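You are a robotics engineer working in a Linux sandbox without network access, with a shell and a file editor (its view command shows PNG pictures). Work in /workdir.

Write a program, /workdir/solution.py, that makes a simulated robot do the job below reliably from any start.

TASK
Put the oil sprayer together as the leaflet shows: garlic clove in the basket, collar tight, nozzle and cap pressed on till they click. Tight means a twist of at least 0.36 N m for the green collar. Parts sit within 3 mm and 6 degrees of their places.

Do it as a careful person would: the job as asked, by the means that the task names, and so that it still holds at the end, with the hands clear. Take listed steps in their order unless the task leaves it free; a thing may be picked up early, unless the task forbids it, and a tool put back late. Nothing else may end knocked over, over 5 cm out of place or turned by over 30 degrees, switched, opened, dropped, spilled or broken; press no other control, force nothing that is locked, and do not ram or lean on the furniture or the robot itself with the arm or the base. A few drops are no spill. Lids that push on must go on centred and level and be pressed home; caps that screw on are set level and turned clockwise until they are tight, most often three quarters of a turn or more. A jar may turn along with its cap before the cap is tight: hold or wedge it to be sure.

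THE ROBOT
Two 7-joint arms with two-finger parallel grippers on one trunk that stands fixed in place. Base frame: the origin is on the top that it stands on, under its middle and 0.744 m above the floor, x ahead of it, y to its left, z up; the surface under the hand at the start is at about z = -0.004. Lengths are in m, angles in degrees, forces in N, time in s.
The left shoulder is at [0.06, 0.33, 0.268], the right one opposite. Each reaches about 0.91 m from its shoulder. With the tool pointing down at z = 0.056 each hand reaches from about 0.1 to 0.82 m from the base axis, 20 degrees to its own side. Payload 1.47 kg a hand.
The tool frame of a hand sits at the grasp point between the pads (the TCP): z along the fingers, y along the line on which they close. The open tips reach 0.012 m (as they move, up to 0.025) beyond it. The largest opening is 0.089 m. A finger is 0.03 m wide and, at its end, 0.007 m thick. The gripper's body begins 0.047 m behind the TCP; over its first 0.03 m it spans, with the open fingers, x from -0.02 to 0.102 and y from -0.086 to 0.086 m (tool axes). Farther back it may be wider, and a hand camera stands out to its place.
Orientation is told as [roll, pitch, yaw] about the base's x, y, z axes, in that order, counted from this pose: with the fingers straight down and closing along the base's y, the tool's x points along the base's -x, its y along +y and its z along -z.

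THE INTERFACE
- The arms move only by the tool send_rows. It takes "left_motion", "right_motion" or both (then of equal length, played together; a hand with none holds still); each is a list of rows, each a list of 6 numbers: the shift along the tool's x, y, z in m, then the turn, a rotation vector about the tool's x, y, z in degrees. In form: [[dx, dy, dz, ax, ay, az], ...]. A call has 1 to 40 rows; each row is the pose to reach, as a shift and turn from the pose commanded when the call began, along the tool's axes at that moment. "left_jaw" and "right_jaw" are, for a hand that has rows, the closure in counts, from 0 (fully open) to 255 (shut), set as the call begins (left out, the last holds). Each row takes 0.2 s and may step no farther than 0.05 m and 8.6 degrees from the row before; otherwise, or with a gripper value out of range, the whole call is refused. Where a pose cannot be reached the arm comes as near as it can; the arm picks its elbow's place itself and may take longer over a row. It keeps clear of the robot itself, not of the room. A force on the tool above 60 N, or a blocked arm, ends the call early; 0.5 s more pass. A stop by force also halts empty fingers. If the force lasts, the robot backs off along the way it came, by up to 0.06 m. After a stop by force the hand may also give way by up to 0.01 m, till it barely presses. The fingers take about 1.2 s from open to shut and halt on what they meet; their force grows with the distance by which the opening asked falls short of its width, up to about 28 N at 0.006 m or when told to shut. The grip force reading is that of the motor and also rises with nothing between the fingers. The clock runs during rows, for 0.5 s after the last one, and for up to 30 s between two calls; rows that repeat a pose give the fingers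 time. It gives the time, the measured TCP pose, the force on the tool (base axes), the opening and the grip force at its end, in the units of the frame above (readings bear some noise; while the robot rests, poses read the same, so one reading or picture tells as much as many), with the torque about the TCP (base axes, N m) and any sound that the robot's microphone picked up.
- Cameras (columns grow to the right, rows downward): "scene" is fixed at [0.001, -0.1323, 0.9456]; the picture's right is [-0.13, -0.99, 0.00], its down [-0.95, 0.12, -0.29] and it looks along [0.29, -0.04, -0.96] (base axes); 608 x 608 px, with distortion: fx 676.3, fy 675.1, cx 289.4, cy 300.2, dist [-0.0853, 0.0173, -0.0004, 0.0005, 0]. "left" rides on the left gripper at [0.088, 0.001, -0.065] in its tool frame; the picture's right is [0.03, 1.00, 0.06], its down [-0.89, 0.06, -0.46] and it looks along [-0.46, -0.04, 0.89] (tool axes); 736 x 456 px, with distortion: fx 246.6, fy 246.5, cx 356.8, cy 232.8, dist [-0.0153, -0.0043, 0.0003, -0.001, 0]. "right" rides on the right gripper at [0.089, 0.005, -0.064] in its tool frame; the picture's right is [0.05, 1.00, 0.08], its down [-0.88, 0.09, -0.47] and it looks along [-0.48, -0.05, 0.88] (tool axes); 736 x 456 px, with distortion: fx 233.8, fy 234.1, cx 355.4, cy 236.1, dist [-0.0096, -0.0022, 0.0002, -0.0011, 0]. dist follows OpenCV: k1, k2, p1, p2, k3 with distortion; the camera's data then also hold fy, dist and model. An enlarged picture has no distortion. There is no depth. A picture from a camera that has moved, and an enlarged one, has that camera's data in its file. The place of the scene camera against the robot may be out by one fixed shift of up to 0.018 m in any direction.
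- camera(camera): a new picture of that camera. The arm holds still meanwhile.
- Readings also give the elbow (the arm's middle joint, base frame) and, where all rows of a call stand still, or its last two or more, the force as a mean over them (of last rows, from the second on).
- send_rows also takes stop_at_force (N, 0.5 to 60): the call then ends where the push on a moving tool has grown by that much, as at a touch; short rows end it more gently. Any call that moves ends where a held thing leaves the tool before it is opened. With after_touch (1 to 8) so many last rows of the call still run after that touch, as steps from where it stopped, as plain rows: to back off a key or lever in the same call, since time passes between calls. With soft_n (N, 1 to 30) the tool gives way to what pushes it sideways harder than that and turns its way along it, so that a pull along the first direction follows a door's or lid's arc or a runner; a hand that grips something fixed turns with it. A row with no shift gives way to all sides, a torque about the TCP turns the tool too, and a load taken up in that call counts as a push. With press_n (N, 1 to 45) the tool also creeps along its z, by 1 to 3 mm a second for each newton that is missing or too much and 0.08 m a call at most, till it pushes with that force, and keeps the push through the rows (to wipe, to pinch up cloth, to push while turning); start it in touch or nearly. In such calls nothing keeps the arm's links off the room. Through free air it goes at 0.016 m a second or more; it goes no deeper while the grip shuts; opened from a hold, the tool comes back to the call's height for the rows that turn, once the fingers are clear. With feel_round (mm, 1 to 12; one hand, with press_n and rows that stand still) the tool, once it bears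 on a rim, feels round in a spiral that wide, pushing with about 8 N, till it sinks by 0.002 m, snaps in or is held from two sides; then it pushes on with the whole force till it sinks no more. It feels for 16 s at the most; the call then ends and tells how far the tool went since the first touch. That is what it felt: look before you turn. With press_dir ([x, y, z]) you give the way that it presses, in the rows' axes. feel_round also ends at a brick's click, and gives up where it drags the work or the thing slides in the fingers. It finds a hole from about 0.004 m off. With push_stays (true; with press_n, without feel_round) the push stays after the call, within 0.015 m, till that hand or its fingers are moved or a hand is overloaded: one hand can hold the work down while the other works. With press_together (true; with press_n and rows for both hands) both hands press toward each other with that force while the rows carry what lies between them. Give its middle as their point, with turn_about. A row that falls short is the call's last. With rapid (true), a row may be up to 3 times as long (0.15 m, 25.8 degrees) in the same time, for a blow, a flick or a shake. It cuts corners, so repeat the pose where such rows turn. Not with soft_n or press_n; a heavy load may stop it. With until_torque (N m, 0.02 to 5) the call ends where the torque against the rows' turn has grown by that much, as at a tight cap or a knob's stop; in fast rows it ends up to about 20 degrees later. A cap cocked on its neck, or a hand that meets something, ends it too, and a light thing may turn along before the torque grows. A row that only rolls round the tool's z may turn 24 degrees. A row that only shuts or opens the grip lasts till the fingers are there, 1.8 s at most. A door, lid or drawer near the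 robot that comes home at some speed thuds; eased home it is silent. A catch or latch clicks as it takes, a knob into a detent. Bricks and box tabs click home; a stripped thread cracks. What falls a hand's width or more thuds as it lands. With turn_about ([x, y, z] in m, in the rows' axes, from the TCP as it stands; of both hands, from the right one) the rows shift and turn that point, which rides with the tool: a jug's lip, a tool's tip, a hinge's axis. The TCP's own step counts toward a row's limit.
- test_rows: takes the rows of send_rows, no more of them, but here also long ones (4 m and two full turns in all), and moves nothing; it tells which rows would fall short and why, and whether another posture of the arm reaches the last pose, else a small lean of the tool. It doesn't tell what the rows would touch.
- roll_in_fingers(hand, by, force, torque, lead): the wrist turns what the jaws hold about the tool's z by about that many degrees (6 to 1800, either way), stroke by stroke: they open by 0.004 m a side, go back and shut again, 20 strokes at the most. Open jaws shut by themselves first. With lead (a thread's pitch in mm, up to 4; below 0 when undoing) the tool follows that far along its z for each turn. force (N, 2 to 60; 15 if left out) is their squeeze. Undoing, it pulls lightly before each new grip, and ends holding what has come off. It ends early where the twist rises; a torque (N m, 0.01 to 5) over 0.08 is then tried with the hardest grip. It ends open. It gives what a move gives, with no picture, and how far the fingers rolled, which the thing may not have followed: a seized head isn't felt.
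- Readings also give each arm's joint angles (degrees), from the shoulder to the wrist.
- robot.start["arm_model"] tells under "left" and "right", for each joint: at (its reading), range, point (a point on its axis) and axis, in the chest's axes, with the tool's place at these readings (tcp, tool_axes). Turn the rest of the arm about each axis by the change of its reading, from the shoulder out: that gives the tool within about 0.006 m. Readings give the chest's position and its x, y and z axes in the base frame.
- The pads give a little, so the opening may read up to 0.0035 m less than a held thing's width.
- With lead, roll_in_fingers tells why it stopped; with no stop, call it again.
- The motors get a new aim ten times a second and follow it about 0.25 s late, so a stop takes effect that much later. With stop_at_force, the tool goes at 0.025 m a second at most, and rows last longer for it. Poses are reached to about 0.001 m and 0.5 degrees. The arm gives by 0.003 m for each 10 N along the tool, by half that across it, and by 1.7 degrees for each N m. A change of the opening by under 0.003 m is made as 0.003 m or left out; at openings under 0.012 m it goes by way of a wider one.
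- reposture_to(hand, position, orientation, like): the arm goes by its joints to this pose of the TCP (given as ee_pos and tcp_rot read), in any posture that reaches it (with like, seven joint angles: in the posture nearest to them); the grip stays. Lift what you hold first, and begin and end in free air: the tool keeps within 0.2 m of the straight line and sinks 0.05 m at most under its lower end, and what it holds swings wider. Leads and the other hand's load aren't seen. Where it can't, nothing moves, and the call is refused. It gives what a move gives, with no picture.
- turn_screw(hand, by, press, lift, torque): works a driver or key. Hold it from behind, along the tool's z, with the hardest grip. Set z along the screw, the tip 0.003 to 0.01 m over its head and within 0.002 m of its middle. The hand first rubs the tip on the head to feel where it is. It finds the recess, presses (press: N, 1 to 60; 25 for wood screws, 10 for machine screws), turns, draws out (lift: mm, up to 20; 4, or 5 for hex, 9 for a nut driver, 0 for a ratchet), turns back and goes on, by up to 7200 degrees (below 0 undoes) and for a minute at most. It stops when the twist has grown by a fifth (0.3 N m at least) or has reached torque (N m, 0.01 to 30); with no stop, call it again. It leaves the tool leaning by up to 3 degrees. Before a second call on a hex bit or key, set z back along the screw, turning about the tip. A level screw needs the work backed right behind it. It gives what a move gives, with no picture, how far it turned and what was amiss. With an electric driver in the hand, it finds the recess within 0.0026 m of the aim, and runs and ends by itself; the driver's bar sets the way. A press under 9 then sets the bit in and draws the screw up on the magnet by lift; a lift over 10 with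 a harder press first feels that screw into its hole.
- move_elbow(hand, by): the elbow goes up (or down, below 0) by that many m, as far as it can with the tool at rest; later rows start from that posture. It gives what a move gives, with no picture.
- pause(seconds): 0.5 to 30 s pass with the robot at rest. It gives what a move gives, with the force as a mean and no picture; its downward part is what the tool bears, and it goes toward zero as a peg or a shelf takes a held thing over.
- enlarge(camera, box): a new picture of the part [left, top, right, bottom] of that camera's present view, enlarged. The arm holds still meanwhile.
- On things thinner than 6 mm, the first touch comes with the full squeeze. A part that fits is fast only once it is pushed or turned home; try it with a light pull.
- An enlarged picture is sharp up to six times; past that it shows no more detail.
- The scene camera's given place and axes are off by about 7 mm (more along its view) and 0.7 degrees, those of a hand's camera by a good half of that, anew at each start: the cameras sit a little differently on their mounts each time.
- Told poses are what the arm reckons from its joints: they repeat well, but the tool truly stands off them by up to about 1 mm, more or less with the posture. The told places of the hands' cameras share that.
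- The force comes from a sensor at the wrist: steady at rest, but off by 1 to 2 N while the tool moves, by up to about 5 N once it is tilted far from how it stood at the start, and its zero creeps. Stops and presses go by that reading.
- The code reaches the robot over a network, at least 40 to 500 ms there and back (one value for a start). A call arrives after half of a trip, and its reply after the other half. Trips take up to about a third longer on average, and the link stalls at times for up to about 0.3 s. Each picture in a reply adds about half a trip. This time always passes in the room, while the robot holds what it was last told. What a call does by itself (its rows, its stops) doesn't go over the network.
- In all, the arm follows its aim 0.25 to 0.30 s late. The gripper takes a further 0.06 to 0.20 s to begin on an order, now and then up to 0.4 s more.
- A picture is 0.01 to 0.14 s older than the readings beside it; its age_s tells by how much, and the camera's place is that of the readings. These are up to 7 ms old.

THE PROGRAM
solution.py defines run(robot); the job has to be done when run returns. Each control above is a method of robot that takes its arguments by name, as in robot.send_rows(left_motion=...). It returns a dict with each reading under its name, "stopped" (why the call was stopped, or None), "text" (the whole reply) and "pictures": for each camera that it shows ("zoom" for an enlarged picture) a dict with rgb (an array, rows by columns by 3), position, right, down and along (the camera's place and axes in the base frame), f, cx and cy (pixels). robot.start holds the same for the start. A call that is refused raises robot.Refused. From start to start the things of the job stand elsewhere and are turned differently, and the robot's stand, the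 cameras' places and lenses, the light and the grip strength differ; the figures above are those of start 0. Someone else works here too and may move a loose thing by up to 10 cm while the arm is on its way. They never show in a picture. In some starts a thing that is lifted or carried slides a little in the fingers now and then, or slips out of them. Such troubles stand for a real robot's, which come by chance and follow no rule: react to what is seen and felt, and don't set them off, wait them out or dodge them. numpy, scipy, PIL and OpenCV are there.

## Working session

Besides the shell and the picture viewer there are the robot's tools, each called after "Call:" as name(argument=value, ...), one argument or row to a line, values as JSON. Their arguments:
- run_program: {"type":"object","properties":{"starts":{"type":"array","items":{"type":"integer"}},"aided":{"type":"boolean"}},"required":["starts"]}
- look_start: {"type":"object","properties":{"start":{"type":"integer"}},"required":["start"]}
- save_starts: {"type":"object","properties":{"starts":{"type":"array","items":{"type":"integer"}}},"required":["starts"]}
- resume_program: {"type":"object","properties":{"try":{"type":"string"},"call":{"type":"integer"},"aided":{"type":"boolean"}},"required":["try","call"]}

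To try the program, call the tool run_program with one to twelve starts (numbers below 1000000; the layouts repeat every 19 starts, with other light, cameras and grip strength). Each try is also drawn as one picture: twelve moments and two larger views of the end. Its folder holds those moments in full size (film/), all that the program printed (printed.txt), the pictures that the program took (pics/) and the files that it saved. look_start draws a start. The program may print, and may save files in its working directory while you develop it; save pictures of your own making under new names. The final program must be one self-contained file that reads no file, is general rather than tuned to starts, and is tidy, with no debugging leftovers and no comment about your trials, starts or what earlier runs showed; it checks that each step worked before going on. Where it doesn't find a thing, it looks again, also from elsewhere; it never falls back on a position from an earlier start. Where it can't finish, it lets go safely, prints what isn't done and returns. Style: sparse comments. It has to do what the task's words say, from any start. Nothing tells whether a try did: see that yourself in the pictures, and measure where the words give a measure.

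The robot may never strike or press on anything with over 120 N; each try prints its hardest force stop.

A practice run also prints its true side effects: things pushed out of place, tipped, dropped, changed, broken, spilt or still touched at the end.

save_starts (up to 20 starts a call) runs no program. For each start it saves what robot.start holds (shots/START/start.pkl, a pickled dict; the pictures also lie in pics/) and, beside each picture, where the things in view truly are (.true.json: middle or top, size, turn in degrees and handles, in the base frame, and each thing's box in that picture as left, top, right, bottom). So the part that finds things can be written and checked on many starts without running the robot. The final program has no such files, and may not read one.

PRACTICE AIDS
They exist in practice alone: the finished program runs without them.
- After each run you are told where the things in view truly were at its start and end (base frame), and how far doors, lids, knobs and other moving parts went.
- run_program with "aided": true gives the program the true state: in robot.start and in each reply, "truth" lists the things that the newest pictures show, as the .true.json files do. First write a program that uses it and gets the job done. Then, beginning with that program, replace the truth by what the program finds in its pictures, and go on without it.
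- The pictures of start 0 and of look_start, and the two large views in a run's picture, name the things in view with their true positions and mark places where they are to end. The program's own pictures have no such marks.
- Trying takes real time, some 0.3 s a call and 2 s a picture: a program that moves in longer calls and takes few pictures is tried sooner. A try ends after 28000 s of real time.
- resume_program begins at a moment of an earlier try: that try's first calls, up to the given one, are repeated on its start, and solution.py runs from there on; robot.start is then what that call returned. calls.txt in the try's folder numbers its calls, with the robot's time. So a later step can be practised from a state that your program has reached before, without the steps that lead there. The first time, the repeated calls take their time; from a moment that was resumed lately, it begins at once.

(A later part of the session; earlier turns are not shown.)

```bash
cd /workdir && ls && wc -l src/*.py solution.py && cmp solution.py dev/final_v1.py && echo same
```

```text
dev
pics
runs
shots
solution.py
src
start0
   341 src/a_motion.py
   165 src/b_view.py
   228 src/c_part.py
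   231 src/d_scene.py
   234 src/e_plan.py
   510 src/f_job.py
  1694 solution.py
  3403 total
same
```

```bash
cd /workdir && cat src/f_job.py
```

```text
from e_plan import *

# Poses of the hand (x, y, heading, pitch) from which the table is searched.
SURVEY = [(0.30, -0.62, -90, 0), (0.35, -0.46, -90, 25), (0.28, -0.36, -90, 0), (0.40, -0.46, 0, 0),
          (0.30, -0.56, 90, 25), (0.37, -0.33, 90, 0), (0.28, -0.30, 90, 25), (0.33, -0.02, 90, 0),
          (0.27, 0.08, 90, 25), (0.38, 0.10, 0, 0), (0.24, -0.16, 0, 0), (0.39, -0.14, 0, 0), (0.35, -0.10, -90, 25)]
SURVEY_SHIFTS = [(0, 0, 0.30), (-0.02, 0.035, 0.29), (0.0, -0.04, 0.33)]
# Aims in mm, ahead and to the left of the camera's side, that are tried in turn till a part goes in.
NUDGES = [(-0.6, 0), (-0.6, 0), (-1.9, 0), (0.7, 0), (-0.6, 1.3), (-0.6, -1.3), (-3, 0), (1.8, 0)]
# Postures that take the left arm from its rest to a level hand, high above the table and close to the trunk.
LEVELLING = np.array([[44, -53, -35, 126, -28, 100, -164], [10, -6, 23, 118, 38, 90, -140],
                      [-78, 7, 107, 145, 106, 99, 10], [-66, 86, 109, 150, 145, -8, 144]], float)
TOUCH = 4
CLICK_FORCE = 52
TWIST = 0.46
LEAST_TWIST = 0.38
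TRIES = 10


class Job:
    def __init__(self, robot):
        self.link = Link(robot)
        self.right, self.left = Arm(self.link, "right"), Arm(self.link, "left")
        self.eye, self.scene = Eye(self.right), Scene()
        self.shifts = cycle(SURVEY_SHIFTS)
        self.held = None  # the part in the right hand, in the tool's frame
        self.hold = None  # the left hand's hold on the bottle
        self.offered = None  # the part that was last let go over the bottle
        self.failed_grips = []

    def survey(self):
        arm, views, shift = self.right, [], np.array(next(self.shifts))
        arm.straighten()
        for x, y, heading, pitch in SURVEY:
            arm.glide(shift + [x, y, 0], heading, pitch, FULL_GAP)
            views.append(self.eye.overview())
        self.eye.mount, features = calibrate(views)
        self.scene.survey(views, features)

    def confirm(self, name, views, rise=0.0005, growth=0.003):
        """Checks in the pictures that the part is still in its place, and notes that place more exactly."""
        scene = self.scene
        part = scene.parts[name]
        play = freedoms([0.003, 0.003, rise], [0, 0, 20], growth)
        seen, score = scene.locate([part], grid(0.012, 0.001), views, play, scene.others(name), part.middle)
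        self.note("confirm", seen, score)
        if score < (0.3 if part.tilt < 12 else 0.2):
            raise Failed(f"the {name} is no longer where it was")
        scene.update(seen)
        return seen

    def look_round(self, part):
        """Close pictures of the part from several sides."""
        arm, cloud, views = self.right, self.scene.cloud(), []
        for side in bearing(part.middle - arm.base) + np.array([-110, 0, 110]):
            options = [Option(-0.1 * np.linalg.norm(off), np.r_[part.middle[:2], TRAVEL_Z] + 0.05 * toward(side) + off,
                              side, 0, FULL_GAP) for off in grid(0.15, 0.03)]
            options = [option for option in options if arm.radius(option.position) > 0.2]
            for _, best in islice(ranked(arm, options, cloud), 1):
                arm.travel(best.position, side, 0, 0.03)
                views.append(self.eye.look(part.middle, 0.09 + 1.2 * part.height))
        return views

    def examine(self, name):
        """Makes sure where and how a part lies that has been disturbed."""
        scene, best = self.scene, (0, None)
        for guess in scene.guesses[name][:3]:
            best = max(best, scene.any_pose(guess, self.look_round(guess)), key=first)
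            self.note("examine", best[1], best[0])
            if best[0] > 0.42:
                break
        if best[0] < 0.28:
            raise Failed(f"the {name} was not found")
        del scene.guesses[name]
        scene.update(best[1])

    def note(self, *args):
        pass

    def load(self):
        return self.held.moved(self.right.position, self.right.axes, np.zeros(3))

    def take(self, part):
        self.held = part.moved(-self.right.position, self.right.axes.T, self.right.position)

    def hand_at(self, sole, axes):
        """Where the hand must be for the held part to stand on that point."""
        return sole - self.held.moved(0, axes, np.zeros(3)).sole

    def look_at_load(self):
        """Sees how the part sits in the fingers, and gives the tool axes that would hold it upright."""
        part, axes = self.load(), self.right.axes
        if part.name != "clove":
            view = self.eye.look(part.foot + 0.7 * part.height * part.axis, max(0.07, 0.9 * part.height))
            seen, score = self.scene.locate_held(part, view)
            self.note("held", seen, score, part)
            if score > 0.25:
                part = seen
                self.take(part)
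            if part.tilt < 25 and np.radians(part.tilt) * max(part.height, 2 * part.radius) > 0.0012:
                axes = Rotation.align_vectors([UP], [part.axis])[0].as_matrix() @ axes
        return axes

    def approach(self, part):
        """Chooses a grip and brings the open hand high above it."""
        arm, scene = self.right, self.scene
        options = [grip._replace(merit=grip.merit - 0.015 * sum(alike(grip, failed) for failed in self.failed_grips))
                   for grip in grips(part, scene.table)]
        for clearance, grip in islice(ranked(arm, options, scene.cloud(scene.group(part.name))), 8):
            above = np.r_[grip.position[:2], max(TRAVEL_Z, grip.position[2] + 0.1)]
            arm.travel(above, grip.heading, grip.pitch, grip.gap)
            if arm.reaches((grip.position, attitude(grip.heading, grip.pitch))):
                self.note("grip", clearance, grip)
                return grip
        raise Failed(f"the {part.name} is out of reach")

    def pick(self, name):
        arm, scene = self.right, self.scene
        part = scene.parts[name]
        grip = self.approach(part)

        def aim():
            seen = scene.parts[name]
            yaw = wrap(bearing(seen.axis) - bearing(part.axis)) * (abs(part.axis[2]) < 0.9)
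            position = seen.middle + turn("z", yaw) @ (grip.position - part.middle)
            return np.r_[position[:2], grip.position[2]], attitude(grip.heading + yaw, grip.pitch)

        views = [self.eye.look(part.middle, 0.22)]
        self.confirm(name, views)
        position, axes = aim()
        above = np.r_[position[:2], part.highest + 0.02 + hand_depth(axes, grip.gap)]
        self.failed_grips.append(grip)
        arm.go(above, axes, stop_at_force=8)
        point = scene.parts[name].middle + 0.2 * (part.highest - part.lowest) * UP
        views.append(self.eye.look(point, max(0.07, (0.9 if standing(part) else 1.2) * part.height)))
        seen = self.confirm(name, views if name == "clove" else views[1:], growth=0.003 if name == "clove" else 0.01)
        position, axes = aim()
        if np.linalg.norm(arm.row(np.r_[position[:2], arm.position[2]], axes) / np.repeat([0.002, 4], 3)) > 1:
            arm.go(np.r_[position[:2], above[2]], axes)
        if name in FALLEN:
            scene.guesses[name] = [seen]
        arm.move(position, axes, stop_at_force=TOUCH)
        if arm.position[2] > position[2] + 0.003:
            raise Failed(f"the fingers met something beside the {name}")
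        # A hard grip would squeeze the rubber seal out of the fingers.
        arm.close(grip.gap - OPENING - 0.0025 if name == "seal" else 0)
        if arm.gap < 0.005 or ((grip.direct or grip.swing) and abs(arm.gap + 0.0005 + OPENING - grip.gap) > 0.004):
            raise Failed(f"the fingers missed the {name}")
        arm.held_gap, across = arm.gap, arm.axes[:, 1]
        self.take(seen.moved(across * (across @ (arm.position - seen.middle))))
        self.offered = None
        return self.failed_grips.pop()

    def carry(self, soles, lift, swing=0):
        """Takes the held part to lift above the handiest of the points, no higher than it must, and tells which."""
        arm, scene = self.right, self.scene
        heading0, pitch = angles_of(arm.axes) + np.array([0, swing])
        cloud = scene.cloud(scene.group(self.held.name))
        beside, options = cloud if len(soles) > 1 else scene.cloud(scene.stack + [self.held.name]), []
        for (rank, sole), by in product(enumerate(soles), range(-180, 180, 10)):
            hanging = self.held.moved(0, attitude(heading0 + by, pitch), np.zeros(3))
            position, merit = sole - hanging.sole + 0.004 * UP, -0.0003 * rank - 0.00002 * abs(by)
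            if len(soles) > 1:
                merit += handiness(arm, hanging.moved(position), cloud)
            options.append(Option(merit, position, heading0 + by, pitch, arm.gap + OPENING))
        clearance, goal = next(ranked(arm, options, beside), (0, None))
        if goal is None:
            raise Failed(f"the {self.held.name} cannot be brought to its place")
        self.note("carry", clearance, goal)
        tree, skin = cKDTree(cloud), self.held.skin(0.006)
        lowest = goal.position[2] + lift - 0.004

        def clear(at, axes):
            points = at + skin @ axes.T
            return min(tree.query(points)[0].min(), hand_clearance(cloud, at, axes, arm.gap),
                       points[:, 2].min() - scene.table, at[2] - hand_depth(axes, arm.gap) - scene.table) > 0.014

        height = max(lowest, arm.position[2] + 0.02)
        while height < 0.32 and not all(clear(*pose) for pose in arm.way(
                np.r_[arm.position[:2], height], np.r_[goal.position[:2], height], goal.heading, pitch)):
            height += 0.015
        arm.rise(height)
        arm.glide(np.r_[goal.position[:2], height], goal.heading, pitch)
        if height > lowest + 0.002:
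            arm.go(np.r_[goal.position[:2], lowest], stop_at_force=8)
        return min(soles, key=lambda sole: np.linalg.norm(sole - self.load().sole))

    def lower(self, sole, axes, above):
        """Lines the held part up above the point and lowers it until it touches; tells how high it stopped."""
        arm = self.right
        arm.go(self.hand_at(sole + above * UP, axes), axes, step=0.015)
        for _ in range(3):
            miss = (sole - self.load().sole) * [1, 1, 0]
            if np.linalg.norm(miss) > 0.0005:
                arm.shift(0.6 * miss)
        arm.tare()
        arm.shift((sole[2] - 0.003 - self.load().sole[2]) * UP, step=0.005, stop_at_force=TOUCH)
        return self.load().sole[2] - sole[2]

    def release(self):
        arm, part, width = self.right, self.load(), self.right.gap
        self.held = None
        arm.jaws(width + 0.002)
        arm.jaws(width + OPENING)
        arm.rise(max(arm.position[2] + 0.05, part.highest + 0.02 + hand_depth(arm.axes, arm.gap)))
        return part

    def set_down(self, spots=(), swing=0):
        """Stands the held part on the table, elsewhere if it meets something at the spots."""
        scene, name = self.scene, self.held.name
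        for allowed in (0.003, 0.006, 1):
            if not len(spots):
                spots = side_spots(scene, self.right, self.load())
            sole = self.carry([np.r_[spot, scene.table] for spot in spots], 0.025, swing)
            high = min(self.lower(sole, self.look_at_load(), 0.015), self.right.lowest - scene.table)
            if high < allowed + 0.003 * (self.load().tilt > 25):
                break
            scene.felt = np.vstack([scene.felt, sole + grid(self.held.radius, 0.01) + 0.004 * UP])
            spots, swing = (), 0
        part = self.release()
        scene.update(part)
        if name in FALLEN:
            scene.guesses[name] = [part]

    def clicked(self):
        return "snap" in str(self.link.heard)

    def bear(self, start, rise):
        """Moves up or down under load, keeping over the start; the arm bends outward as it pushes."""
        arm = self.right
        aside = 0.5 * (start - arm.position) + 0.00015 * arm.force + 0.22 * rise * toward(bearing(start - arm.base))
        return arm.shift(np.r_[aside[:2], rise])

    def push(self, force, must_yield=False):
        """Pushes down till the click or up to the force, eases off, and tells whether the part gave way."""
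        arm, start, stuck = self.right, self.right.position, False
        for _ in range(16):
            sunk = start[2] - arm.position[2]
            stuck = must_yield and arm.force[2] > 11 and sunk < 0.0007
            if stuck or self.clicked() or arm.force[2] > force - 2 or sunk > (0.0065 if self.held else 0.0085):
                break
            if self.bear(start, -min(0.0045, 0.0006 * (force - arm.force[2]))):
                break
        self.note("push", arm.force, arm.position - start)
        for _ in range(10):
            if -2 < arm.force[2] < (1.5 if self.held and not self.clicked() else 5):
                break
            self.bear(start, 0.00055 * arm.force[2])
        return not stuck

    def insert(self):
        """Sets the held part onto the bottle."""
        arm, scene, name = self.right, self.scene, self.held.name
        onto = STEPS[name].onto
        self.carry([seat(scene, name)], entry(scene) - seat(scene, name)[2] + 0.025)
        self.offered, over, axes = name, arm.position, arm.axes
        ahead = turn("z", angles_of(axes)[0])
        self.link.heard.clear()
        for nudge in NUDGES:
            arm.rise(over[2])
            arm.go(over - 0.03 * ahead[:, 0], step=0.015)
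            self.confirm(onto, [self.eye.look(scene.parts[onto].top - 0.015 * UP, 0.1)], rise=0.001)
            sole = seat(scene, name) + ahead[:, :2] @ nudge * 0.001
            high = self.lower(sole, self.look_at_load(), entry(scene) - sole[2] + 0.006)
            if not self.sits(high):
                arm.shift(-(high + 0.003) * UP, step=0.005, stop_at_force=TOUCH)
                high = self.load().sole[2] - sole[2]
            self.note("lowered", self.load(), high, nudge)
            if self.sits(high) and (name != "nozzle" or self.push(CLICK_FORCE, high > 0.007)):
                return self.release()
        raise Failed(f"the {name} does not go in")

    def sits(self, high):
        """Whether the held part is far enough in to be let go; the fingertips may reach the rim before it."""
        name, tips = self.held.name, self.right.lowest - entry(self.scene)
        return high < 0.001 * STEPS[name].slack or (name in ("basket", "clove", "seal") and tips < 0.003)

    def inspect(self, name):
        """Looks whether the part is on the bottle, and notes how it sits there."""
        if name == "clove":
            return self.clove_inside()
        arm, scene = self.right, self.scene
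        part = Part(name, scene.scale, seat(scene, name))
        if np.linalg.norm(arm.position - part.top) > 0.09:
            self.hover(part.top + 0.06 * UP, FULL_GAP / 2)
        view = self.eye.look(part.top - 0.015 * UP, 0.1)
        poses = [part.moved(rise * UP) for rise in (0, -0.002, 0.002, 0.004, 0.006, 0.009)]
        poses += [Part(name, scene.scale, part.foot + 0.004 * UP, leaning(10, side)) for side in range(0, 360, 60)
                  if name != "basket"]
        others = [scene.parts[below] for below in scene.stack if below != name]
        play = freedoms([0.002, 0.002, 0.003], [3, 3, 0])
        seen, score = scene.locate(poses, grid(0.005, 0.001), [view], play, others, part.top)
        self.note("inspect", seen, score, part)
        if score >= 0.3:
            scene.parts[name] = seen
            scene.guesses.pop(name, None)
        return score >= 0.3

    def hover(self, point, gap, offset=np.zeros(3)):
        """Brings the TCP, or what lies at the offset from it, to a point above the bottle."""
        arm, now = self.right, angles_of(self.right.axes)[0]
        options = [Option(-0.00003 * abs(by), point - attitude(now + by) @ offset, now + by, 0, gap)
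                   for by in range(-180, 180, 10)]
        cloud = self.scene.cloud(self.scene.stack + [self.offered])
        best = next(ranked(arm, options, cloud), (0, options[18]))[1]
        arm.travel(np.r_[best.position[:2], max(point[2], TRAVEL_Z)], best.heading, 0, gap)
        arm.go(best.position, stop_at_force=8)

    def press(self, name):
        """Presses on the part's top with the fingertips."""
        arm, part = self.right, self.scene.parts[name]
        gap = 0.026 if name in ("basket", "seal", "collar") else 0
        self.hover(part.top + (tip_reach(gap) + 0.014) * UP, gap)
        arm.tare()
        arm.shift(-0.022 * UP, step=0.003, stop_at_force=TOUCH)
        self.push(CLICK_FORCE if name in CLICKING else 7)
        arm.go(arm.position + 0.02 * UP)
        arm.go(arm.position + 0.02 * UP, step=0.005, gap=0.05)

    def clove_inside(self):
        """Looks down the basket: its smooth floor shows sharp edges only where the clove lies."""
        basket = self.scene.parts["basket"]
        self.hover(basket.top + 0.07 * UP, FULL_GAP / 2, self.eye.place * [1, 1, 0])
        view = self.eye.look(basket.top, 0.07)
        basket = self.confirm("basket", [view])
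        floor = view.flatten(tone(view.rgb).mean(2), basket.foot + [-0.016, -0.016, 0.002], 0.0005, (65, 65))
        inside = np.hypot(*np.mgrid[-32:33, -32:33]) < 21
        sharpness = np.percentile(ndimage.gaussian_gradient_magnitude(floor, 1)[inside], 97)
        self.note("bore", float(sharpness), np.percentile(floor[inside], [3, 50, 97]))
        return sharpness > 0.16

    def find(self, name):
        if name in self.scene.guesses:
            self.examine(name)
        if name not in self.scene.parts:
            raise Failed(f"the {name} was not found")
        return self.scene.parts[name]

    def fetch(self, name):
        """Takes the part from above; one that has fallen over or lies awkwardly is put right first."""
        for _ in range(5):
            self.find(name)
            grip = self.pick(name)
            if grip.direct:
                return
            self.set_down(swing=grip.swing)
        raise Failed(f"the {name} does not stand up")

    def at_site(self):
        bottle, site = self.find("bottle"), self.scene.site
        return site is not None and bottle.tilt < 2.5 and np.linalg.norm(bottle.foot[:2] - site) < 0.012

    def place_bottle(self):
        for name in STEPS:
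            self.find(name)
        self.scene.site, movers = work_site(self.scene, self.right, self.left)
        self.note("site", self.scene.site, movers)
        for name in movers:
            self.fetch(name)
            self.set_down()
        if not self.at_site():
            self.fetch("bottle")
            self.set_down([self.scene.site])
        if not self.at_site():
            raise Failed("the bottle does not stand in its place")

    def put_on(self, name):
        self.fetch(name)
        self.insert()

    def install(self, name):
        scene = self.scene

        def attempt(action):
            action(name)
            if not self.inspect(name):
                raise Failed(f"the {name} is not on the bottle")

        if self.offered != name or not self.inspect(name):
            if name not in CLICKING and not self.at_site():
                self.place_bottle()
            attempt(self.put_on)
        if name == "clove":
            return scene.add(Part(name, scene.scale, scene.parts["basket"].foot + 0.002 * UP))
        for remedy in (self.press, self.press if name == "nozzle" else self.put_on, self.press):
            if not seated(scene, name) or (name in CLICKING and not self.clicked()):
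                attempt(self.press if self.clicked() else remedy)
        if not (seated(scene, name) or self.clicked()):
            raise Failed(f"the {name} does not sit in its place")
        seen = scene.parts[name]
        scene.add(Part(name, seen.scale, seen.top - seen.height * UP))

    def stand_back(self):
        self.right.travel(self.right.base + [0.26, -0.2, 0.3], -90)

    def hold_bottle(self):
        left, bottle = self.left, self.scene.parts["bottle"]
        hold = best_hold(left, bottle, self.scene.cloud(self.scene.stack))
        if hold.position is None:
            raise Failed("the left hand cannot reach the bottle")
        self.note("hold", hold)
        self.stand_back()
        left.pass_through(LEVELLING)
        self.hold = hold
        left.go(np.r_[hold.position[:2], 0.22], attitude(hold.heading, LEVEL), gap=hold.gap)
        left.go(hold.position, attitude(hold.heading, LEVEL), stop_at_force=8)
        left.close()
        if abs(left.gap - 2 * bottle.radius) > 0.005:
            raise Failed("the left hand missed the bottle")

    def rest_left(self):
        left = self.left
        if self.hold:
            self.stand_back()
            left.jaws(self.hold.gap)
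            left.rise(0.22)
            left.go(*left.chain.forward(LEVELLING[-1])[:2])
            self.hold = None
        left.pass_through(LEVELLING[::-1])

    def twist(self, angle, rate, **options):
        """Sets the jaws, then rolls the tool clockwise by the angle; tells whether the torque stopped it."""
        count = int(np.ceil(abs(angle) / rate))
        stopped = self.right.send([[0, 0, 0, 0, 0, angle * i / count] for i in range(count + 1)], **options)
        if stopped and "torque" not in stopped:
            raise Failed("the hand met something while it turned the collar")
        return bool(stopped)

    def tighten(self):
        arm, scene = self.right, self.scene
        self.hold_bottle()
        collar = scene.parts["collar"]
        start = min(self.hold.heading + STROKE / 2, bearing(collar.foot - arm.base) + 140)
        end = max(self.hold.heading - STROKE / 2, bearing(collar.foot - arm.base) - 145)
        width, axes = grip_width(collar), attitude(start)
        reach = (0.006 + tip_reach(width)) * UP
        arm.travel(np.r_[collar.foot[:2], TRAVEL_Z], start, 0, width + OPENING)
        arm.go(collar.foot + reach + 0.05 * UP)
        grip = self.confirm("collar", [self.eye.look(collar.top - 0.015 * UP, 0.1)], rise=0.002).foot + reach
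        arm.go(grip, axes, stop_at_force=8)
        turned, tight = 0, False
        while not tight and turned < 2100:
            torque = TWIST if turned < 1650 else LEAST_TWIST
            arm.close()
            if abs(arm.gap - width) > 0.004:
                raise Failed("the fingers missed the collar")
            stopped = self.twist(start - end, 12, press_n=5, until_torque=torque)
            stroke = wrap(start - angles_of(arm.axes)[0])
            turned += stroke
            self.twist(-max(stroke, 1), 22, gap=width + OPENING)
            arm.go(grip - UP * min(0.007, LEAD * turned / 360), axes)
            if stopped:
                tight = self.twist(24, 1.5, gap=0, until_torque=torque)
                self.twist(-max(wrap(start - angles_of(arm.axes)[0]), 1), 22, gap=width + OPENING)
            self.note("stroke", turned, stopped, tight)
        arm.go(arm.position + 0.05 * UP)
        scene.tight = True
        tight = tight and self.inspect("collar") and seated(scene, "collar")
        self.rest_left()
        if not tight:
            raise Failed("the collar is not tight")

    def withdraw(self):
        """Puts down what is held and takes both hands clear."""
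        arm = self.right
        if arm.held_gap:
            with suppress(Failed):
                self.set_down()
        if arm.held_gap:
            arm.shift((self.scene.table - self.load().lowest) * UP, step=0.005, stop_at_force=TOUCH)
        self.held = None
        if arm.shut:
            arm.jaws(arm.gap + OPENING)
        arm.rise(0.3)
        self.rest_left()

    def persist(self, step, *args):
        """Does the step; after a mishap, clears the hands, looks at everything anew and tries again."""
        for attempt in range(TRIES):
            try:
                if attempt or self.scene.table is None:
                    self.withdraw()
                    self.survey()
                return step(*args)
            except Failed as failure:
                print(f"Trouble: {failure}.")
        raise Failed("out of tries")

    def plan(self):
        for name in list(STEPS)[1:]:
            yield f"{name} fitted", self.install, name
            if name == "collar":
                yield "collar tight", self.tighten


def run(robot, job_class=Job):
    cv2.setNumThreads(1)
    job = job_class(robot)
    steps = list(job.plan())
    try:
        while steps:
            job.persist(*steps[0][1:])
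            steps.pop(0)
    except Failed:
        print("Not done:", ", ".join(step[0] for step in steps))
    try:
        job.withdraw()
        job.stand_back()
    except Failed as failure:
        print(f"The hands are not clear: {failure}.")
```

```bash
cd /workdir && cat src/d_scene.py src/e_plan.py
```

```text
from c_part import *

AREA = np.array([[0.08, -0.78], [0.62, 0.30]])
TILES = [np.array([x, y]) for x in np.arange(0.13, 0.56, 0.064) for y in np.arange(-0.72, 0.2, 0.064)]
# Tilts at which the parts come to rest when they fall over.
FALLEN = {"bottle": [90], "basket": [88], "seal": [180], "pump": [73, 120], "collar": [90, 180],
          "nozzle": [90, 180], "cap": [90, 180]}


def edge_agreement(views, levels, cell):
    """How well the pictures' edges agree when they are laid on a plane at each of the levels."""
    shape, layers = tuple(np.round((AREA[1] - AREA[0]) / cell).astype(int)), []
    pictures = [np.dstack([cv2.GaussianBlur(view.rgb, (0, 0), 1.2), 255 * view.open_mask()]) for view in views]
    for level in levels:
        total, (own, count) = np.zeros(shape + (6,), np.float32), np.zeros((2,) + shape, np.float32)
        for view, picture in zip(views, pictures):
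            flat = view.flatten(picture, np.r_[AREA[0], level], cell, shape)
            tones, seen = tone(flat[..., :3]), cv2.erode(flat[..., 3], None) == 255
            slope = np.dstack([cv2.Sobel(tones, -1, *d, scale=0.35) for d in ((1, 0), (0, 1))])
            power = np.einsum("ijk,ijk->ij", slope, slope)
            gain = seen / (power + 0.15 ** 2)
            total += slope * np.sqrt(gain)[..., None]
            own += power * gain
            count += seen
        layers.append(cv2.blur((np.sum(total ** 2, 2) - own) / (count * (count - 1) + 4), (3, 3)))
    return np.array(layers)


def raised_edges(views, table, cell=0.002):
    """Points of edges above the table, but for those that edges farther along the lines of sight explain."""
    levels = table + np.arange(0, 0.125, 0.003)
    agreement = edge_agreement(views, levels, cell)
    best, level = agreement.max(0), levels[agreement.argmax(0)]
    raised = (level > table + 0.008) & (best > 0.42) & (best > agreement[:2].max(0) + 0.15)
    raised = ndimage.binary_propagation(raised & (best > 0.56), mask=raised) & (best > 0.9 * cv2.dilate(best, None))
    tops = np.column_stack([AREA[0] + cell * np.argwhere(raised), level[raised]])
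    lead = np.zeros(len(tops))
    for view in views:
        sight = (tops - view.origin)[:, None]
        line = view.origin + sight / sight[..., 2:] * (levels - view.origin[2])[:, None]
        x, y, z = np.moveaxis((line - np.r_[AREA[0], table]) / [cell, cell, 0.003], 2, 0)
        rivals = ndimage.map_coordinates(agreement, [z, x, y], order=1) * (levels < tops[:, 2:] - 0.02)
        lead += view.shows(tops, 0.0025) * (0.55 * best[raised] - rivals.max(1))
    return tops[cKDTree(tops[lead > 0]).query(tops)[0] < 0.012]


def leaflet_faces(features, table):
    """Points on the leaflets that lean back along the table's far side."""
    lean = np.tan(np.radians(25))
    x, y, z = (features - table * UP)[(features[:, 2] > table + 0.03) & (features[:, 0] > 0.35)].T
    front, points = x - lean * z, [np.zeros((0, 3))]
    for at in np.arange(*AREA[:, 1], 0.008) if len(x) > 30 else ():
        near = np.argsort(np.abs(y - at))[:30]
        heights = np.r_[0.003, 0.01:0.28:0.01]
        points.append(np.column_stack([np.median(front[near]) + lean * heights, 0 * heights + at, table + heights]))
    return np.vstack(points)


def columns(tops, table):
    """The points, each with others below it down to the table."""
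    points = np.vstack([tops - drop * UP for drop in np.arange(0, 0.35, 0.015)])
    return points[points[:, 2] > table]


def robot_posts():
    circle = np.array([toward(heading) for heading in range(-120, 121, 8)])
    return np.vstack([[x, y, 0.33] + radius * circle
                      for x, y, radius in ((0.06, -0.33, 0.063), (0.06, 0.33, 0.063), (0.0, -0.014, 0.07))])


def leaning(tilt, heading):
    return turn("yz", [tilt, heading])[:, 2]


def directions(tilts, step):
    return [leaning(tilt, heading) for tilt in tilts
            for heading in np.arange(0, 359, 360 / max(1, round(360 / step * np.sin(np.radians(tilt)))))]


class Scene:
    """Where the parts and the other things are."""

    def __init__(self):
        self.table = self.white = None
        self.scale = 1.0
        self.parts = {}
        self.guesses = {}  # likely places of the parts that have been disturbed
        self.stack = ["bottle"]
        self.tight = False
        self.site = None  # where the bottle is to stand
        self.fixtures = self.felt = np.zeros((0, 3))

    def cloud(self, without=()):
        return np.vstack([self.fixtures, self.felt] + [part.skin(0.005) for part in self.others(*without)])

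    def others(self, *names):
        return [part for name, part in self.parts.items() if name not in names]

    def group(self, name):
        return self.stack if name in self.stack else [name]

    def update(self, part):
        """Notes where a part is; what is assembled moves as one."""
        self.parts[part.name] = part
        for other in map(self.parts.get, self.group(part.name)):
            self.parts[other.name] = other.moved((part.middle - other.middle) * [1, 1, 0])

    def add(self, part):
        self.stack.append(part.name)
        self.update(part)

    def resting(self, name, spot, axis, scale=None):
        part = Part(name, scale or self.scale, axis=axis)
        return part.moved(np.r_[spot[:2] - part.middle[:2], self.table - part.lowest])

    def judge(self, part, views, others=(), shaded=False):
        """How well edges and colour bear the part out; from about 0.3 on it is there."""
        low, high = np.array(COLOURS[part.name]).T
        seen = colour(part, views, others) - self.white
        off = np.maximum(np.maximum(low - seen, seen - high) - shaded * np.array([0.08, 0.12, 1]), 0)
        return match(part, views, np.zeros((1, 3)), others)[0] - off @ [1.5, 1.5, 0.5]

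    def peaks(self, name, views, spots, axes, lifts=(0,), cell=0.002, scale=None):
        """The best poses of a part on the table round the spots, best first."""
        shifts, found = grid(0.032, cell), []
        for spot in spots:
            poses = [self.resting(name, spot, axis, scale).moved(lift * UP) for axis in axes for lift in lifts]
            spacing = (2 * poses[0].radius + poses[0].height) / 14
            scores = np.array([match(pose, views, shifts, (), cell, spacing) for pose in poses])
            best = scores.max(0).reshape(round(len(shifts) ** 0.5), -1)
            for i in np.flatnonzero((best == ndimage.maximum_filter(best, round(0.026 / cell))) & (best > 0.05)):
                found.append((best.flat[i], poses[scores[:, i].argmax()].moved(shifts[i])))
        return sorted(found, key=first, reverse=True)

    def measure(self, views, features):
        """Takes the light's colour, the table's height and the size of the parts from the first pictures."""
        seen = shades(np.vstack([view.rgb[::8, ::8].reshape(-1, 3) for view in views]))
        self.white = np.median(seen[seen[:, 2] >= np.percentile(seen[:, 2], 70)], 0)
        low = features[features[:, 2] < 0.02, 2]
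        self.table = np.median(low[np.abs(low - np.median(low)) < 0.005])
        tall = [peak for name in ("basket", "bottle") for scale in (0.92, 0.96, 1.0, 1.04, 1.08)
                for peak in self.peaks(name, views, TILES, [UP], cell=0.004, scale=scale)[:1]]
        sized = [fit(part, views, freedoms([0.003, 0.003, 0.0003], growth=0.03), reach=0.003) for _, part in tall]
        self.scale = max(sized, key=lambda part: self.judge(part, views)).scale

    def candidates(self, name, views):
        axes = [toward(heading) for heading in range(0, 180, 36)] if name == "clove" else [UP]
        lifts = (0, 0.005) if name in ("pump", "basket") else (0,)
        scale, growth = (1.0, 0.05) if name == "washer" else (self.scale, 0.003)
        play = freedoms([0.002, 0.002, 0.0015], [0, 0, 20], growth)
        peaks = self.peaks(name, views, TILES, axes, lifts, scale=scale)[:8 if name in ("clove", "nozzle") else 3]
        parts = [fit(part, views, play, part.middle) for _, part in peaks]
        return [(self.judge(part, views), part) for part in parts]

    def fallen(self, name, views):
        """Where the part may lie if it has fallen over."""
        step = 10 if Part(name).height > 0.1 else 15 if name == "pump" else 30
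        peaks = []
        for _, part in self.peaks(name, views, TILES, directions([0] + FALLEN[name], step), cell=0.004):
            if len(peaks) < 12 and all(np.linalg.norm(part.middle - other.middle) > 0.02 for other in peaks):
                peaks.append(part)
        return [self.any_pose(part, views) for part in sorted(peaks, key=lambda part: -self.judge(part, views))[:4]]

    def any_pose(self, part, views):
        """The score and the pose of the part near its supposed place, however it lies or leans there."""
        name, spot, found = part.name, [part.middle], []
        for tilt in [0] + FALLEN[name]:
            for _, start in self.peaks(name, views, spot, directions([tilt], 10))[:1]:
                play = freedoms([0.002, 0.002, 0.001], [1, 1, 10])
                found += [(0, fit(start.moved(0, turn("z", by)), views, play, start.middle)) for by in (0, 180)]
        for _, start in self.peaks(name, views, spot, directions(range(10, 180, 16), 16), (0, 0.008), 0.004)[:2]:
            found.append((-0.03, fit(start, views, freedoms([0.003] * 3, [8] * 3), start.middle, reach=0.003)))
        return max(((bias + self.judge(pose, views) - 0.4 * max(roughness(pose, views) - 0.35, 0), pose)
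                    for bias, pose in found), key=first, default=(0, part))

    def undisturbed(self, score, part):
        before = self.parts.get(part.name, part)
        return score > 0.32 and part.name not in self.guesses and np.linalg.norm(part.middle - before.middle) < 0.006

    def survey(self, views, features):
        """Finds the bottle and the loose parts anew; a washer that looks like the clove is told apart."""
        if self.table is None:
            self.measure(views, features)
        names = [name for name in SECTIONS if name not in self.stack[1:]]
        candidates, found = [], {}
        for name in names:
            upright = self.candidates(name, views)
            loose = name in FALLEN and len(self.group(name)) == 1
            if loose and not any(self.undisturbed(*candidate) for candidate in upright):
                self.guesses[name] = []
                upright += self.fallen(name, views)
            candidates += upright
        for score, part in sorted(candidates, key=first, reverse=True):
            guesses = self.guesses.get(part.name, [])
            taken = any(np.linalg.norm((part.middle - other.middle)[:2]) < 0.6 * (part.radius + other.radius)
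                        for other in [*found.values(), *guesses])
            if not taken and score > {"clove": 0.2, "washer": 0.36}.get(part.name, 0.22):
                found.setdefault(part.name, part)
                guesses.append(part)
        for name in names:
            if name in found:
                self.update(found[name])
            elif len(self.group(name)) == 1:
                self.parts.pop(name, None)
        tops = raised_edges(views, self.table)
        for part in self.parts.values():
            tops = tops[cKDTree(part.skin(0.003)[:, :2]).query(tops[:, :2])[0] > 0.008]
        tops[tops[:, 2] > self.table + 0.07, 2] += 0.02
        self.fixtures = np.vstack([columns(np.vstack([tops, robot_posts()]), self.table),
                                   leaflet_faces(features, self.table)])

    def locate(self, poses, shifts, views, play, others=(), pivot=None):
        """The part as the pictures show it near the poses, of which the first is the likeliest, and its score."""
        scores = np.array([match(pose, views, shifts, others) for pose in poses])
        starts = [poses[i].moved(shifts[scores[i].argmax()]) for i in np.argsort(-scores.max(1))[:6]]
        parts = [fit(start, views, play, pivot, others) for start in poses[:1] + starts]
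        scores = np.array([self.judge(part, views, others, shaded=True) for part in parts])
        best = np.argmax(scores - [0.3 * np.linalg.norm(part.axis - poses[0].axis) for part in parts])
        return parts[best], scores[best]

    def locate_held(self, part, view):
        """A held part may have slid along the fingers or tipped; one held by a thin rim also sideways."""
        position, axes, gap = view.hand
        pivot = position + axes[:, 2] * (tip_reach(gap) - 0.006)
        thin, soft = part.name in ("basket", "seal"), part.name in ("clove", "seal")
        poses = [part.moved(0, Rotation.from_rotvec(axes @ [roll, pitch, 0], degrees=True).as_matrix(), pivot)
                 for roll in ((0, -4, 4) if thin else (0,)) for pitch in (0, -2, 2, -5, 5, -9, 9, -14, 14)]
        sideways = 4 if thin else 1
        shifts = np.mgrid[0:1, -sideways:sideways + 1, -9:10].reshape(3, -1).T * 0.001 @ axes.T
        play = freedoms([0.0005, 0.001, 0.002], [2 if thin else 0.3, 2, 0.3], 0.02 if soft else 0.003, axes)
        return self.locate(poses, shifts, [view], play, pivot=pivot)
from d_scene import *

# In mm: width and fingertip height of the grip on the standing part, width and height of the grip on the fallen
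# part, the part that it goes onto, the height of its foot when it sits there, and how far short it may be let go.
Step = namedtuple("Step", "width tips side_width side_height onto seat slack")
STEPS = {
    "bottle": Step(42, 104, 58, 62, None, 0, 0),
    "basket": Step(40.2, 99, 33, 62, "bottle", 14, 9),
    "clove": Step(16.3, 2, 16.3, 12, "basket", 119, 2),
    "seal": Step(41, 2, 41, 7.3, "basket", 115, 3.5),
    "pump": Step(15, 44.5, 39, 41, "seal", 86, 4),
    "collar": Step(52, 8, 52, 14, "pump", 115.5, 4),
    "nozzle": Step(16, 4, 16, 10, "pump", 147.4, 12),
    "cap": Step(42, 14, 42, 22, "collar", 133, 4.5),
}
CLICKING = ("nozzle", "cap")
TIGHT_SEAT = 108
LEAD = 0.0025
STROKE = 110
# A pose of the hand. Pitching it by swing raises a fallen part; a direct grip serves to fit the part at once.
Option = namedtuple("Option", "merit position heading pitch gap swing direct", defaults=[0, False])
Hold = namedtuple("Hold", "merit clearance position heading gap")
OPENING = 0.012
LEVEL = 89.5
LEVEL_POSTURE = [4, 53, 47, 134, 131, 59, 143]


def seat(scene, name):
    """Where the part's foot belongs, reckoned from the part that it goes onto."""
    def height(which):
        return 0.001 * scene.scale * (TIGHT_SEAT if which == "collar" and scene.tight else STEPS[which].seat)

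    below = scene.parts[STEPS[name].onto]
    reckoned = below.top[2] - Part(below.name, scene.scale).height - height(below.name)
    return np.r_[below.top[:2], (scene.table + reckoned) / 2 + height(name)]


def seated(scene, name):
    part = scene.parts[name]
    return part.foot[2] < seat(scene, name)[2] + 0.003 and part.tilt < 4.5


def entry(scene):
    return max(scene.parts[name].highest for name in scene.stack)


def standing(part):
    return part.name == "clove" or part.tilt < 12


def grip_width(part):
    step = STEPS[part.name]
    return (step.width if standing(part) else step.side_width) * 0.001 * part.scale


def top_grips(part):
    """Ways to take a standing part, or the clove, from above; a leaning hand grips near its lower corners."""
    tips, width = STEPS[part.name].tips * 0.001 * part.scale, grip_width(part)
    floor = tips - 0.001 if part.name == "pump" else 0.0015
    middle, headings = part.foot + tips * part.axis, range(-180, 180, 10)
    if part.name == "clove":
        middle, headings = part.middle, wrap(bearing(part.axis) + np.array([0, 180]))
    for pitch in (0, -10, 10, -17, 17, -24, 24, -31, 31):
        slope = np.sin(np.radians(abs(pitch))) + 1e-9
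        across = np.clip(0.015 - (tips - floor) / slope, 0, 0.009)
        height = part.lowest + max(tips, floor + (0.015 - across) * slope)
        offset = [-np.sign(pitch) * across, 0, tip_reach(width)]
        for heading in headings:
            position = np.r_[middle[:2], height] - attitude(heading, pitch) @ offset
            yield Option(-0.0004 * abs(pitch), position, heading, pitch, width + OPENING, direct=True)


def raising_grips(part, table):
    """Ways to take a fallen part so that pitching the hand brings it upright, or from its head onto its side."""
    width, height = grip_width(part), STEPS[part.name].side_height * 0.001 * part.scale
    if part.tilt > 168:
        height = min(height, part.height - height)
    contact = part.foot + height * part.axis + max(table - part.lowest, 0) * UP
    swing = part.tilt if part.tilt < 105 else part.tilt - 90
    after = Part(part.name, part.scale, axis=leaning(part.tilt - swing, 0))
    for pitch in (pitch for pitch in range(-35, 1, 5) if pitch + swing < 76):
        now, later, ways = attitude(0, pitch), attitude(0, pitch + swing), []
        for across, depth in product((-0.011, -0.006, 0, 0.003, 0.006, 0.011), (0.001, 0.0025, 0.004, 0.007, 0.01)):
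            offset = np.array([across, 0, tip_reach(width) - depth])
            drop = hand_depth(later, width) + later[2] @ offset - height * after.axis[2] + after.lowest
            if contact[2] - now[2] @ offset - hand_depth(now, width) > table + 0.0005 and drop < 0.012:
                ways.append((0.6 * depth - 0.2 * abs(across) - max(drop, 0) - 0.0001 * (pitch + swing), offset))
        for merit, offset in sorted(ways, key=first)[-1:]:
            for heading in range(0, 360, 20) if part.tilt > 168 else [bearing(part.axis)]:
                yield Option(merit, contact - attitude(heading, pitch) @ offset, heading, pitch, width + OPENING, swing)


def corner_grips(part, table):
    """Ways to take the upturned seal with the fingers' corners, brushing the table, and to tip it past its rim."""
    width = grip_width(part)
    for heading, pitch in product(range(0, 360, 20), (-22, -28, -34)):
        axes = attitude(heading, pitch)
        position = part.middle - axes @ [0.0125, 0, tip_reach(width) - 0.001]
        position[2] = table - 0.0016 + hand_depth(axes, width)
        yield Option(-0.0004 * abs(pitch + 28), position, heading, pitch, width + OPENING, 97)


def loose_grips(part, table):
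    """Ways to take a lying part just well enough to lay it elsewhere."""
    skin, height = part.skin(0.002), STEPS[part.name].side_height * 0.001 * part.scale
    for along in (0, -0.024, 0.024) if part.height > 0.05 else (0,):
        contact = part.foot + (height + along) * part.axis
        for skew, pitch in product((0, 20, -20, 45, -45, 90), (0, -17, 17, -31, 31)):
            for heading in bearing(part.axis) + skew + np.array([0, 180]):
                axes = attitude(heading, pitch)
                x, y, _ = ((skin - contact) @ axes).T
                low, high = np.percentile(y[np.abs(x) < 0.016], [0, 100])
                position = contact + axes @ [0, (low + high) / 2, 0.006 - tip_reach(high - low)]
                position[2] = max(position[2], table + 0.001 + hand_depth(axes, high - low))
                if high - low + OPENING < FULL_GAP:
                    merit = -0.018 - 0.006 * bool(skew) - 0.1 * abs(along) - 0.0001 * (abs(skew) % 90 + 2 * abs(pitch))
                    yield Option(merit, position, heading, pitch, high - low + OPENING)


def grips(part, table):
    upturned = part.name == "seal" and part.tilt > 168
    yield from top_grips(part) if standing(part) else (corner_grips if upturned else raising_grips)(part, table)
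    if part.tilt > 12:
        yield from loose_grips(part, table)


def alike(a, b):
    return np.linalg.norm(a.position - b.position) < 0.015 and abs(wrap(a.heading - b.heading)) < 25


def ranked(arm, options, cloud):
    """The options that suit the arm, each with the hand's clearance, best first."""
    tree, scored = cKDTree(cloud[:, :2]), []
    for option in options:
        near = cloud[tree.query_ball_point(option.position[:2], 0.14 + 0.002 * abs(option.pitch))]
        clearance = hand_clearance(near, option.position, attitude(option.heading, option.pitch), option.gap)
        twist = abs(arm.wrist_angle(option.position, option.heading))
        score = min(clearance, 0.014) - 0.03 * (clearance <= 0) + option.merit - 0.00002 * twist
        scored.append((score, clearance, option))
    for _, clearance, option in sorted(scored, key=first, reverse=True):
        if arm.suits(option.position, option.heading, option.pitch):
            yield clearance, option


def grip_clearance(arm, part, cloud):
    return next(ranked(arm, top_grips(part), cloud), [-1])[0]


def handiness(arm, part, cloud):
    """How well a part that is laid down so can be taken again."""
    if not 25 < part.tilt < 155:
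        return 0
    lean = bearing(part.axis)
    clearance = hand_clearance(cloud, part.middle + 0.02 * UP, attitude(lean, -25), 2 * part.radius + OPENING)
    return min(clearance, 0.012) - 0.02 * (abs(arm.wrist_angle(part.middle, lean)) > 100)


def best_hold(arm, bottle, cloud):
    """The best way for the left hand to reach in level and hold the bottle's body."""
    holds, gap = [Hold(-1, -1, None, None, None)], 2 * bottle.radius + 0.018
    for heading in range(-115, -60, 5):
        axes = attitude(heading, LEVEL)
        position = bottle.foot + 0.085 * bottle.scale * UP - 0.01 * axes[:, 2]
        q, margin = arm.chain.solve(position, axes, LEVEL_POSTURE, 6)
        elbow, wrist = arm.chain.forward(q)[2][3:5]
        if margin > 5 and q[4] > 0 and elbow[2] > 0.27 and arm.radius(wrist) > 0.25:
            clearance = min(hand_clearance(cloud, position, axes, gap),
                            hand_clearance(cloud, bottle.top + 0.015 * UP, attitude(heading + STROKE / 2), 0.066))
            merit = min(clearance, 0.015) + 0.0003 * min(margin, 20) + 0.03 * min(elbow[2], 0.35)
            holds.append(Hold(merit - 0.02 * (clearance <= 0), clearance, position, heading, gap))
    return max(holds, key=first)


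def crossing_height(arm, part, spot, cloud, table):
    """How high the part's underside must be on its way to the spot."""
    way = np.array([part.middle] + [at for at, _ in arm.route(part.middle, np.r_[spot, part.middle[2]], 0.01)])
    under = cKDTree(way[:, :2]).query(cloud[:, :2])[0] < part.radius + 0.008
    return cloud[under, 2].max(initial=table) + 0.02


def free_spots(arm, cloud, near):
    """Spots in easy reach with the room round each, the roomiest and nearest first."""
    spots = np.mgrid[0.18:0.43:0.02, -0.66:-0.03:0.02].reshape(2, -1).T
    spots = spots[np.abs(np.linalg.norm(spots - arm.base[:2], axis=1) - 0.315) < 0.085]
    room = cKDTree(cloud[:, :2]).query(spots)[0]
    order = np.argsort(0.05 * np.linalg.norm(spots - near[:2], axis=1) - np.minimum(room, 0.09))
    return spots[order], room[order]


def side_spots(scene, arm, part):
    """Free spots for the part, away from the bottle's site and from where the left hand reaches in."""
    cloud = scene.cloud(scene.group(part.name))
    if scene.site is not None:
        cloud = np.vstack([cloud, np.r_[scene.site, 0] + np.linspace([0, -0.03, 0], [0, 0.16, 0], 20)])
    return free_spots(arm, cloud, part.middle)[0][:12]


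def work_site(scene, right, left):
    """Where the bottle can be held and filled, and the parts that have to make way for it."""
    names, bottle = list(STEPS), scene.parts["bottle"]
    loose = [scene.parts[name] for name in names if name not in scene.stack]

    def within(spot, gap):
        return [part.name for part in loose
                if np.linalg.norm(part.middle[:2] - spot) < bottle.radius + part.radius + gap]

    def rate(spot, movers):
        there = scene.resting("bottle", spot, UP)
        hold = best_hold(left, there, scene.cloud(names[:6] + movers))
        if hold.position is not None and hold.clearance < 0.005:
            hold = best_hold(left, there, scene.cloud(names))
            movers = movers + [name for name in CLICKING if name not in movers and hand_clearance(
                scene.parts[name].skin(0.005), hold.position, attitude(hold.heading, LEVEL), hold.gap) < 0.005]
        for name in within(spot, 0.13) if hold.clearance > 0 else ():
            part, cloud = scene.parts[name], scene.cloud(names[:names.index(name) + 1] + movers)
            beside = grip_clearance(right, part, np.vstack([cloud, there.skin(0.005)]))
            if name not in movers and beside < 0.003 and beside < grip_clearance(right, part, cloud):
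                movers = movers + [name]
        return len(movers) + (max(0.012 - hold.clearance, 0) / 0.005) ** 2 + 9 * (hold.clearance <= 0), movers

    cloud, choices = scene.cloud(scene.stack), []
    tree = cKDTree(cloud[:, :2])
    if bottle.tilt < 2.5 and right.radius(bottle.foot) > 0.195:
        choices.append((-1, bottle.foot[:2], []))
    for spot, room in zip(*free_spots(right, scene.cloud(names), bottle.foot)):
        if room > bottle.radius + 0.008 and -0.42 < spot[1] < -0.11:
            movers, lift = within(spot, 0.008), crossing_height(right, bottle, spot, cloud, scene.table)
            effort = 0.2 * lift + 0.05 * np.linalg.norm(spot - bottle.foot[:2]) - min(tree.query(spot)[0], 0.07)
            choices.append((len(movers) + effort - bool(movers) * room, spot, movers))
    best = (np.inf, [], bottle.foot[:2])
    for _, spot, movers in sorted(choices, key=first):
        if len(movers) + 0.5 < best[0]:
            best = min(best, (*rate(spot, movers), spot), key=first)
    return best[2], best[1]
```

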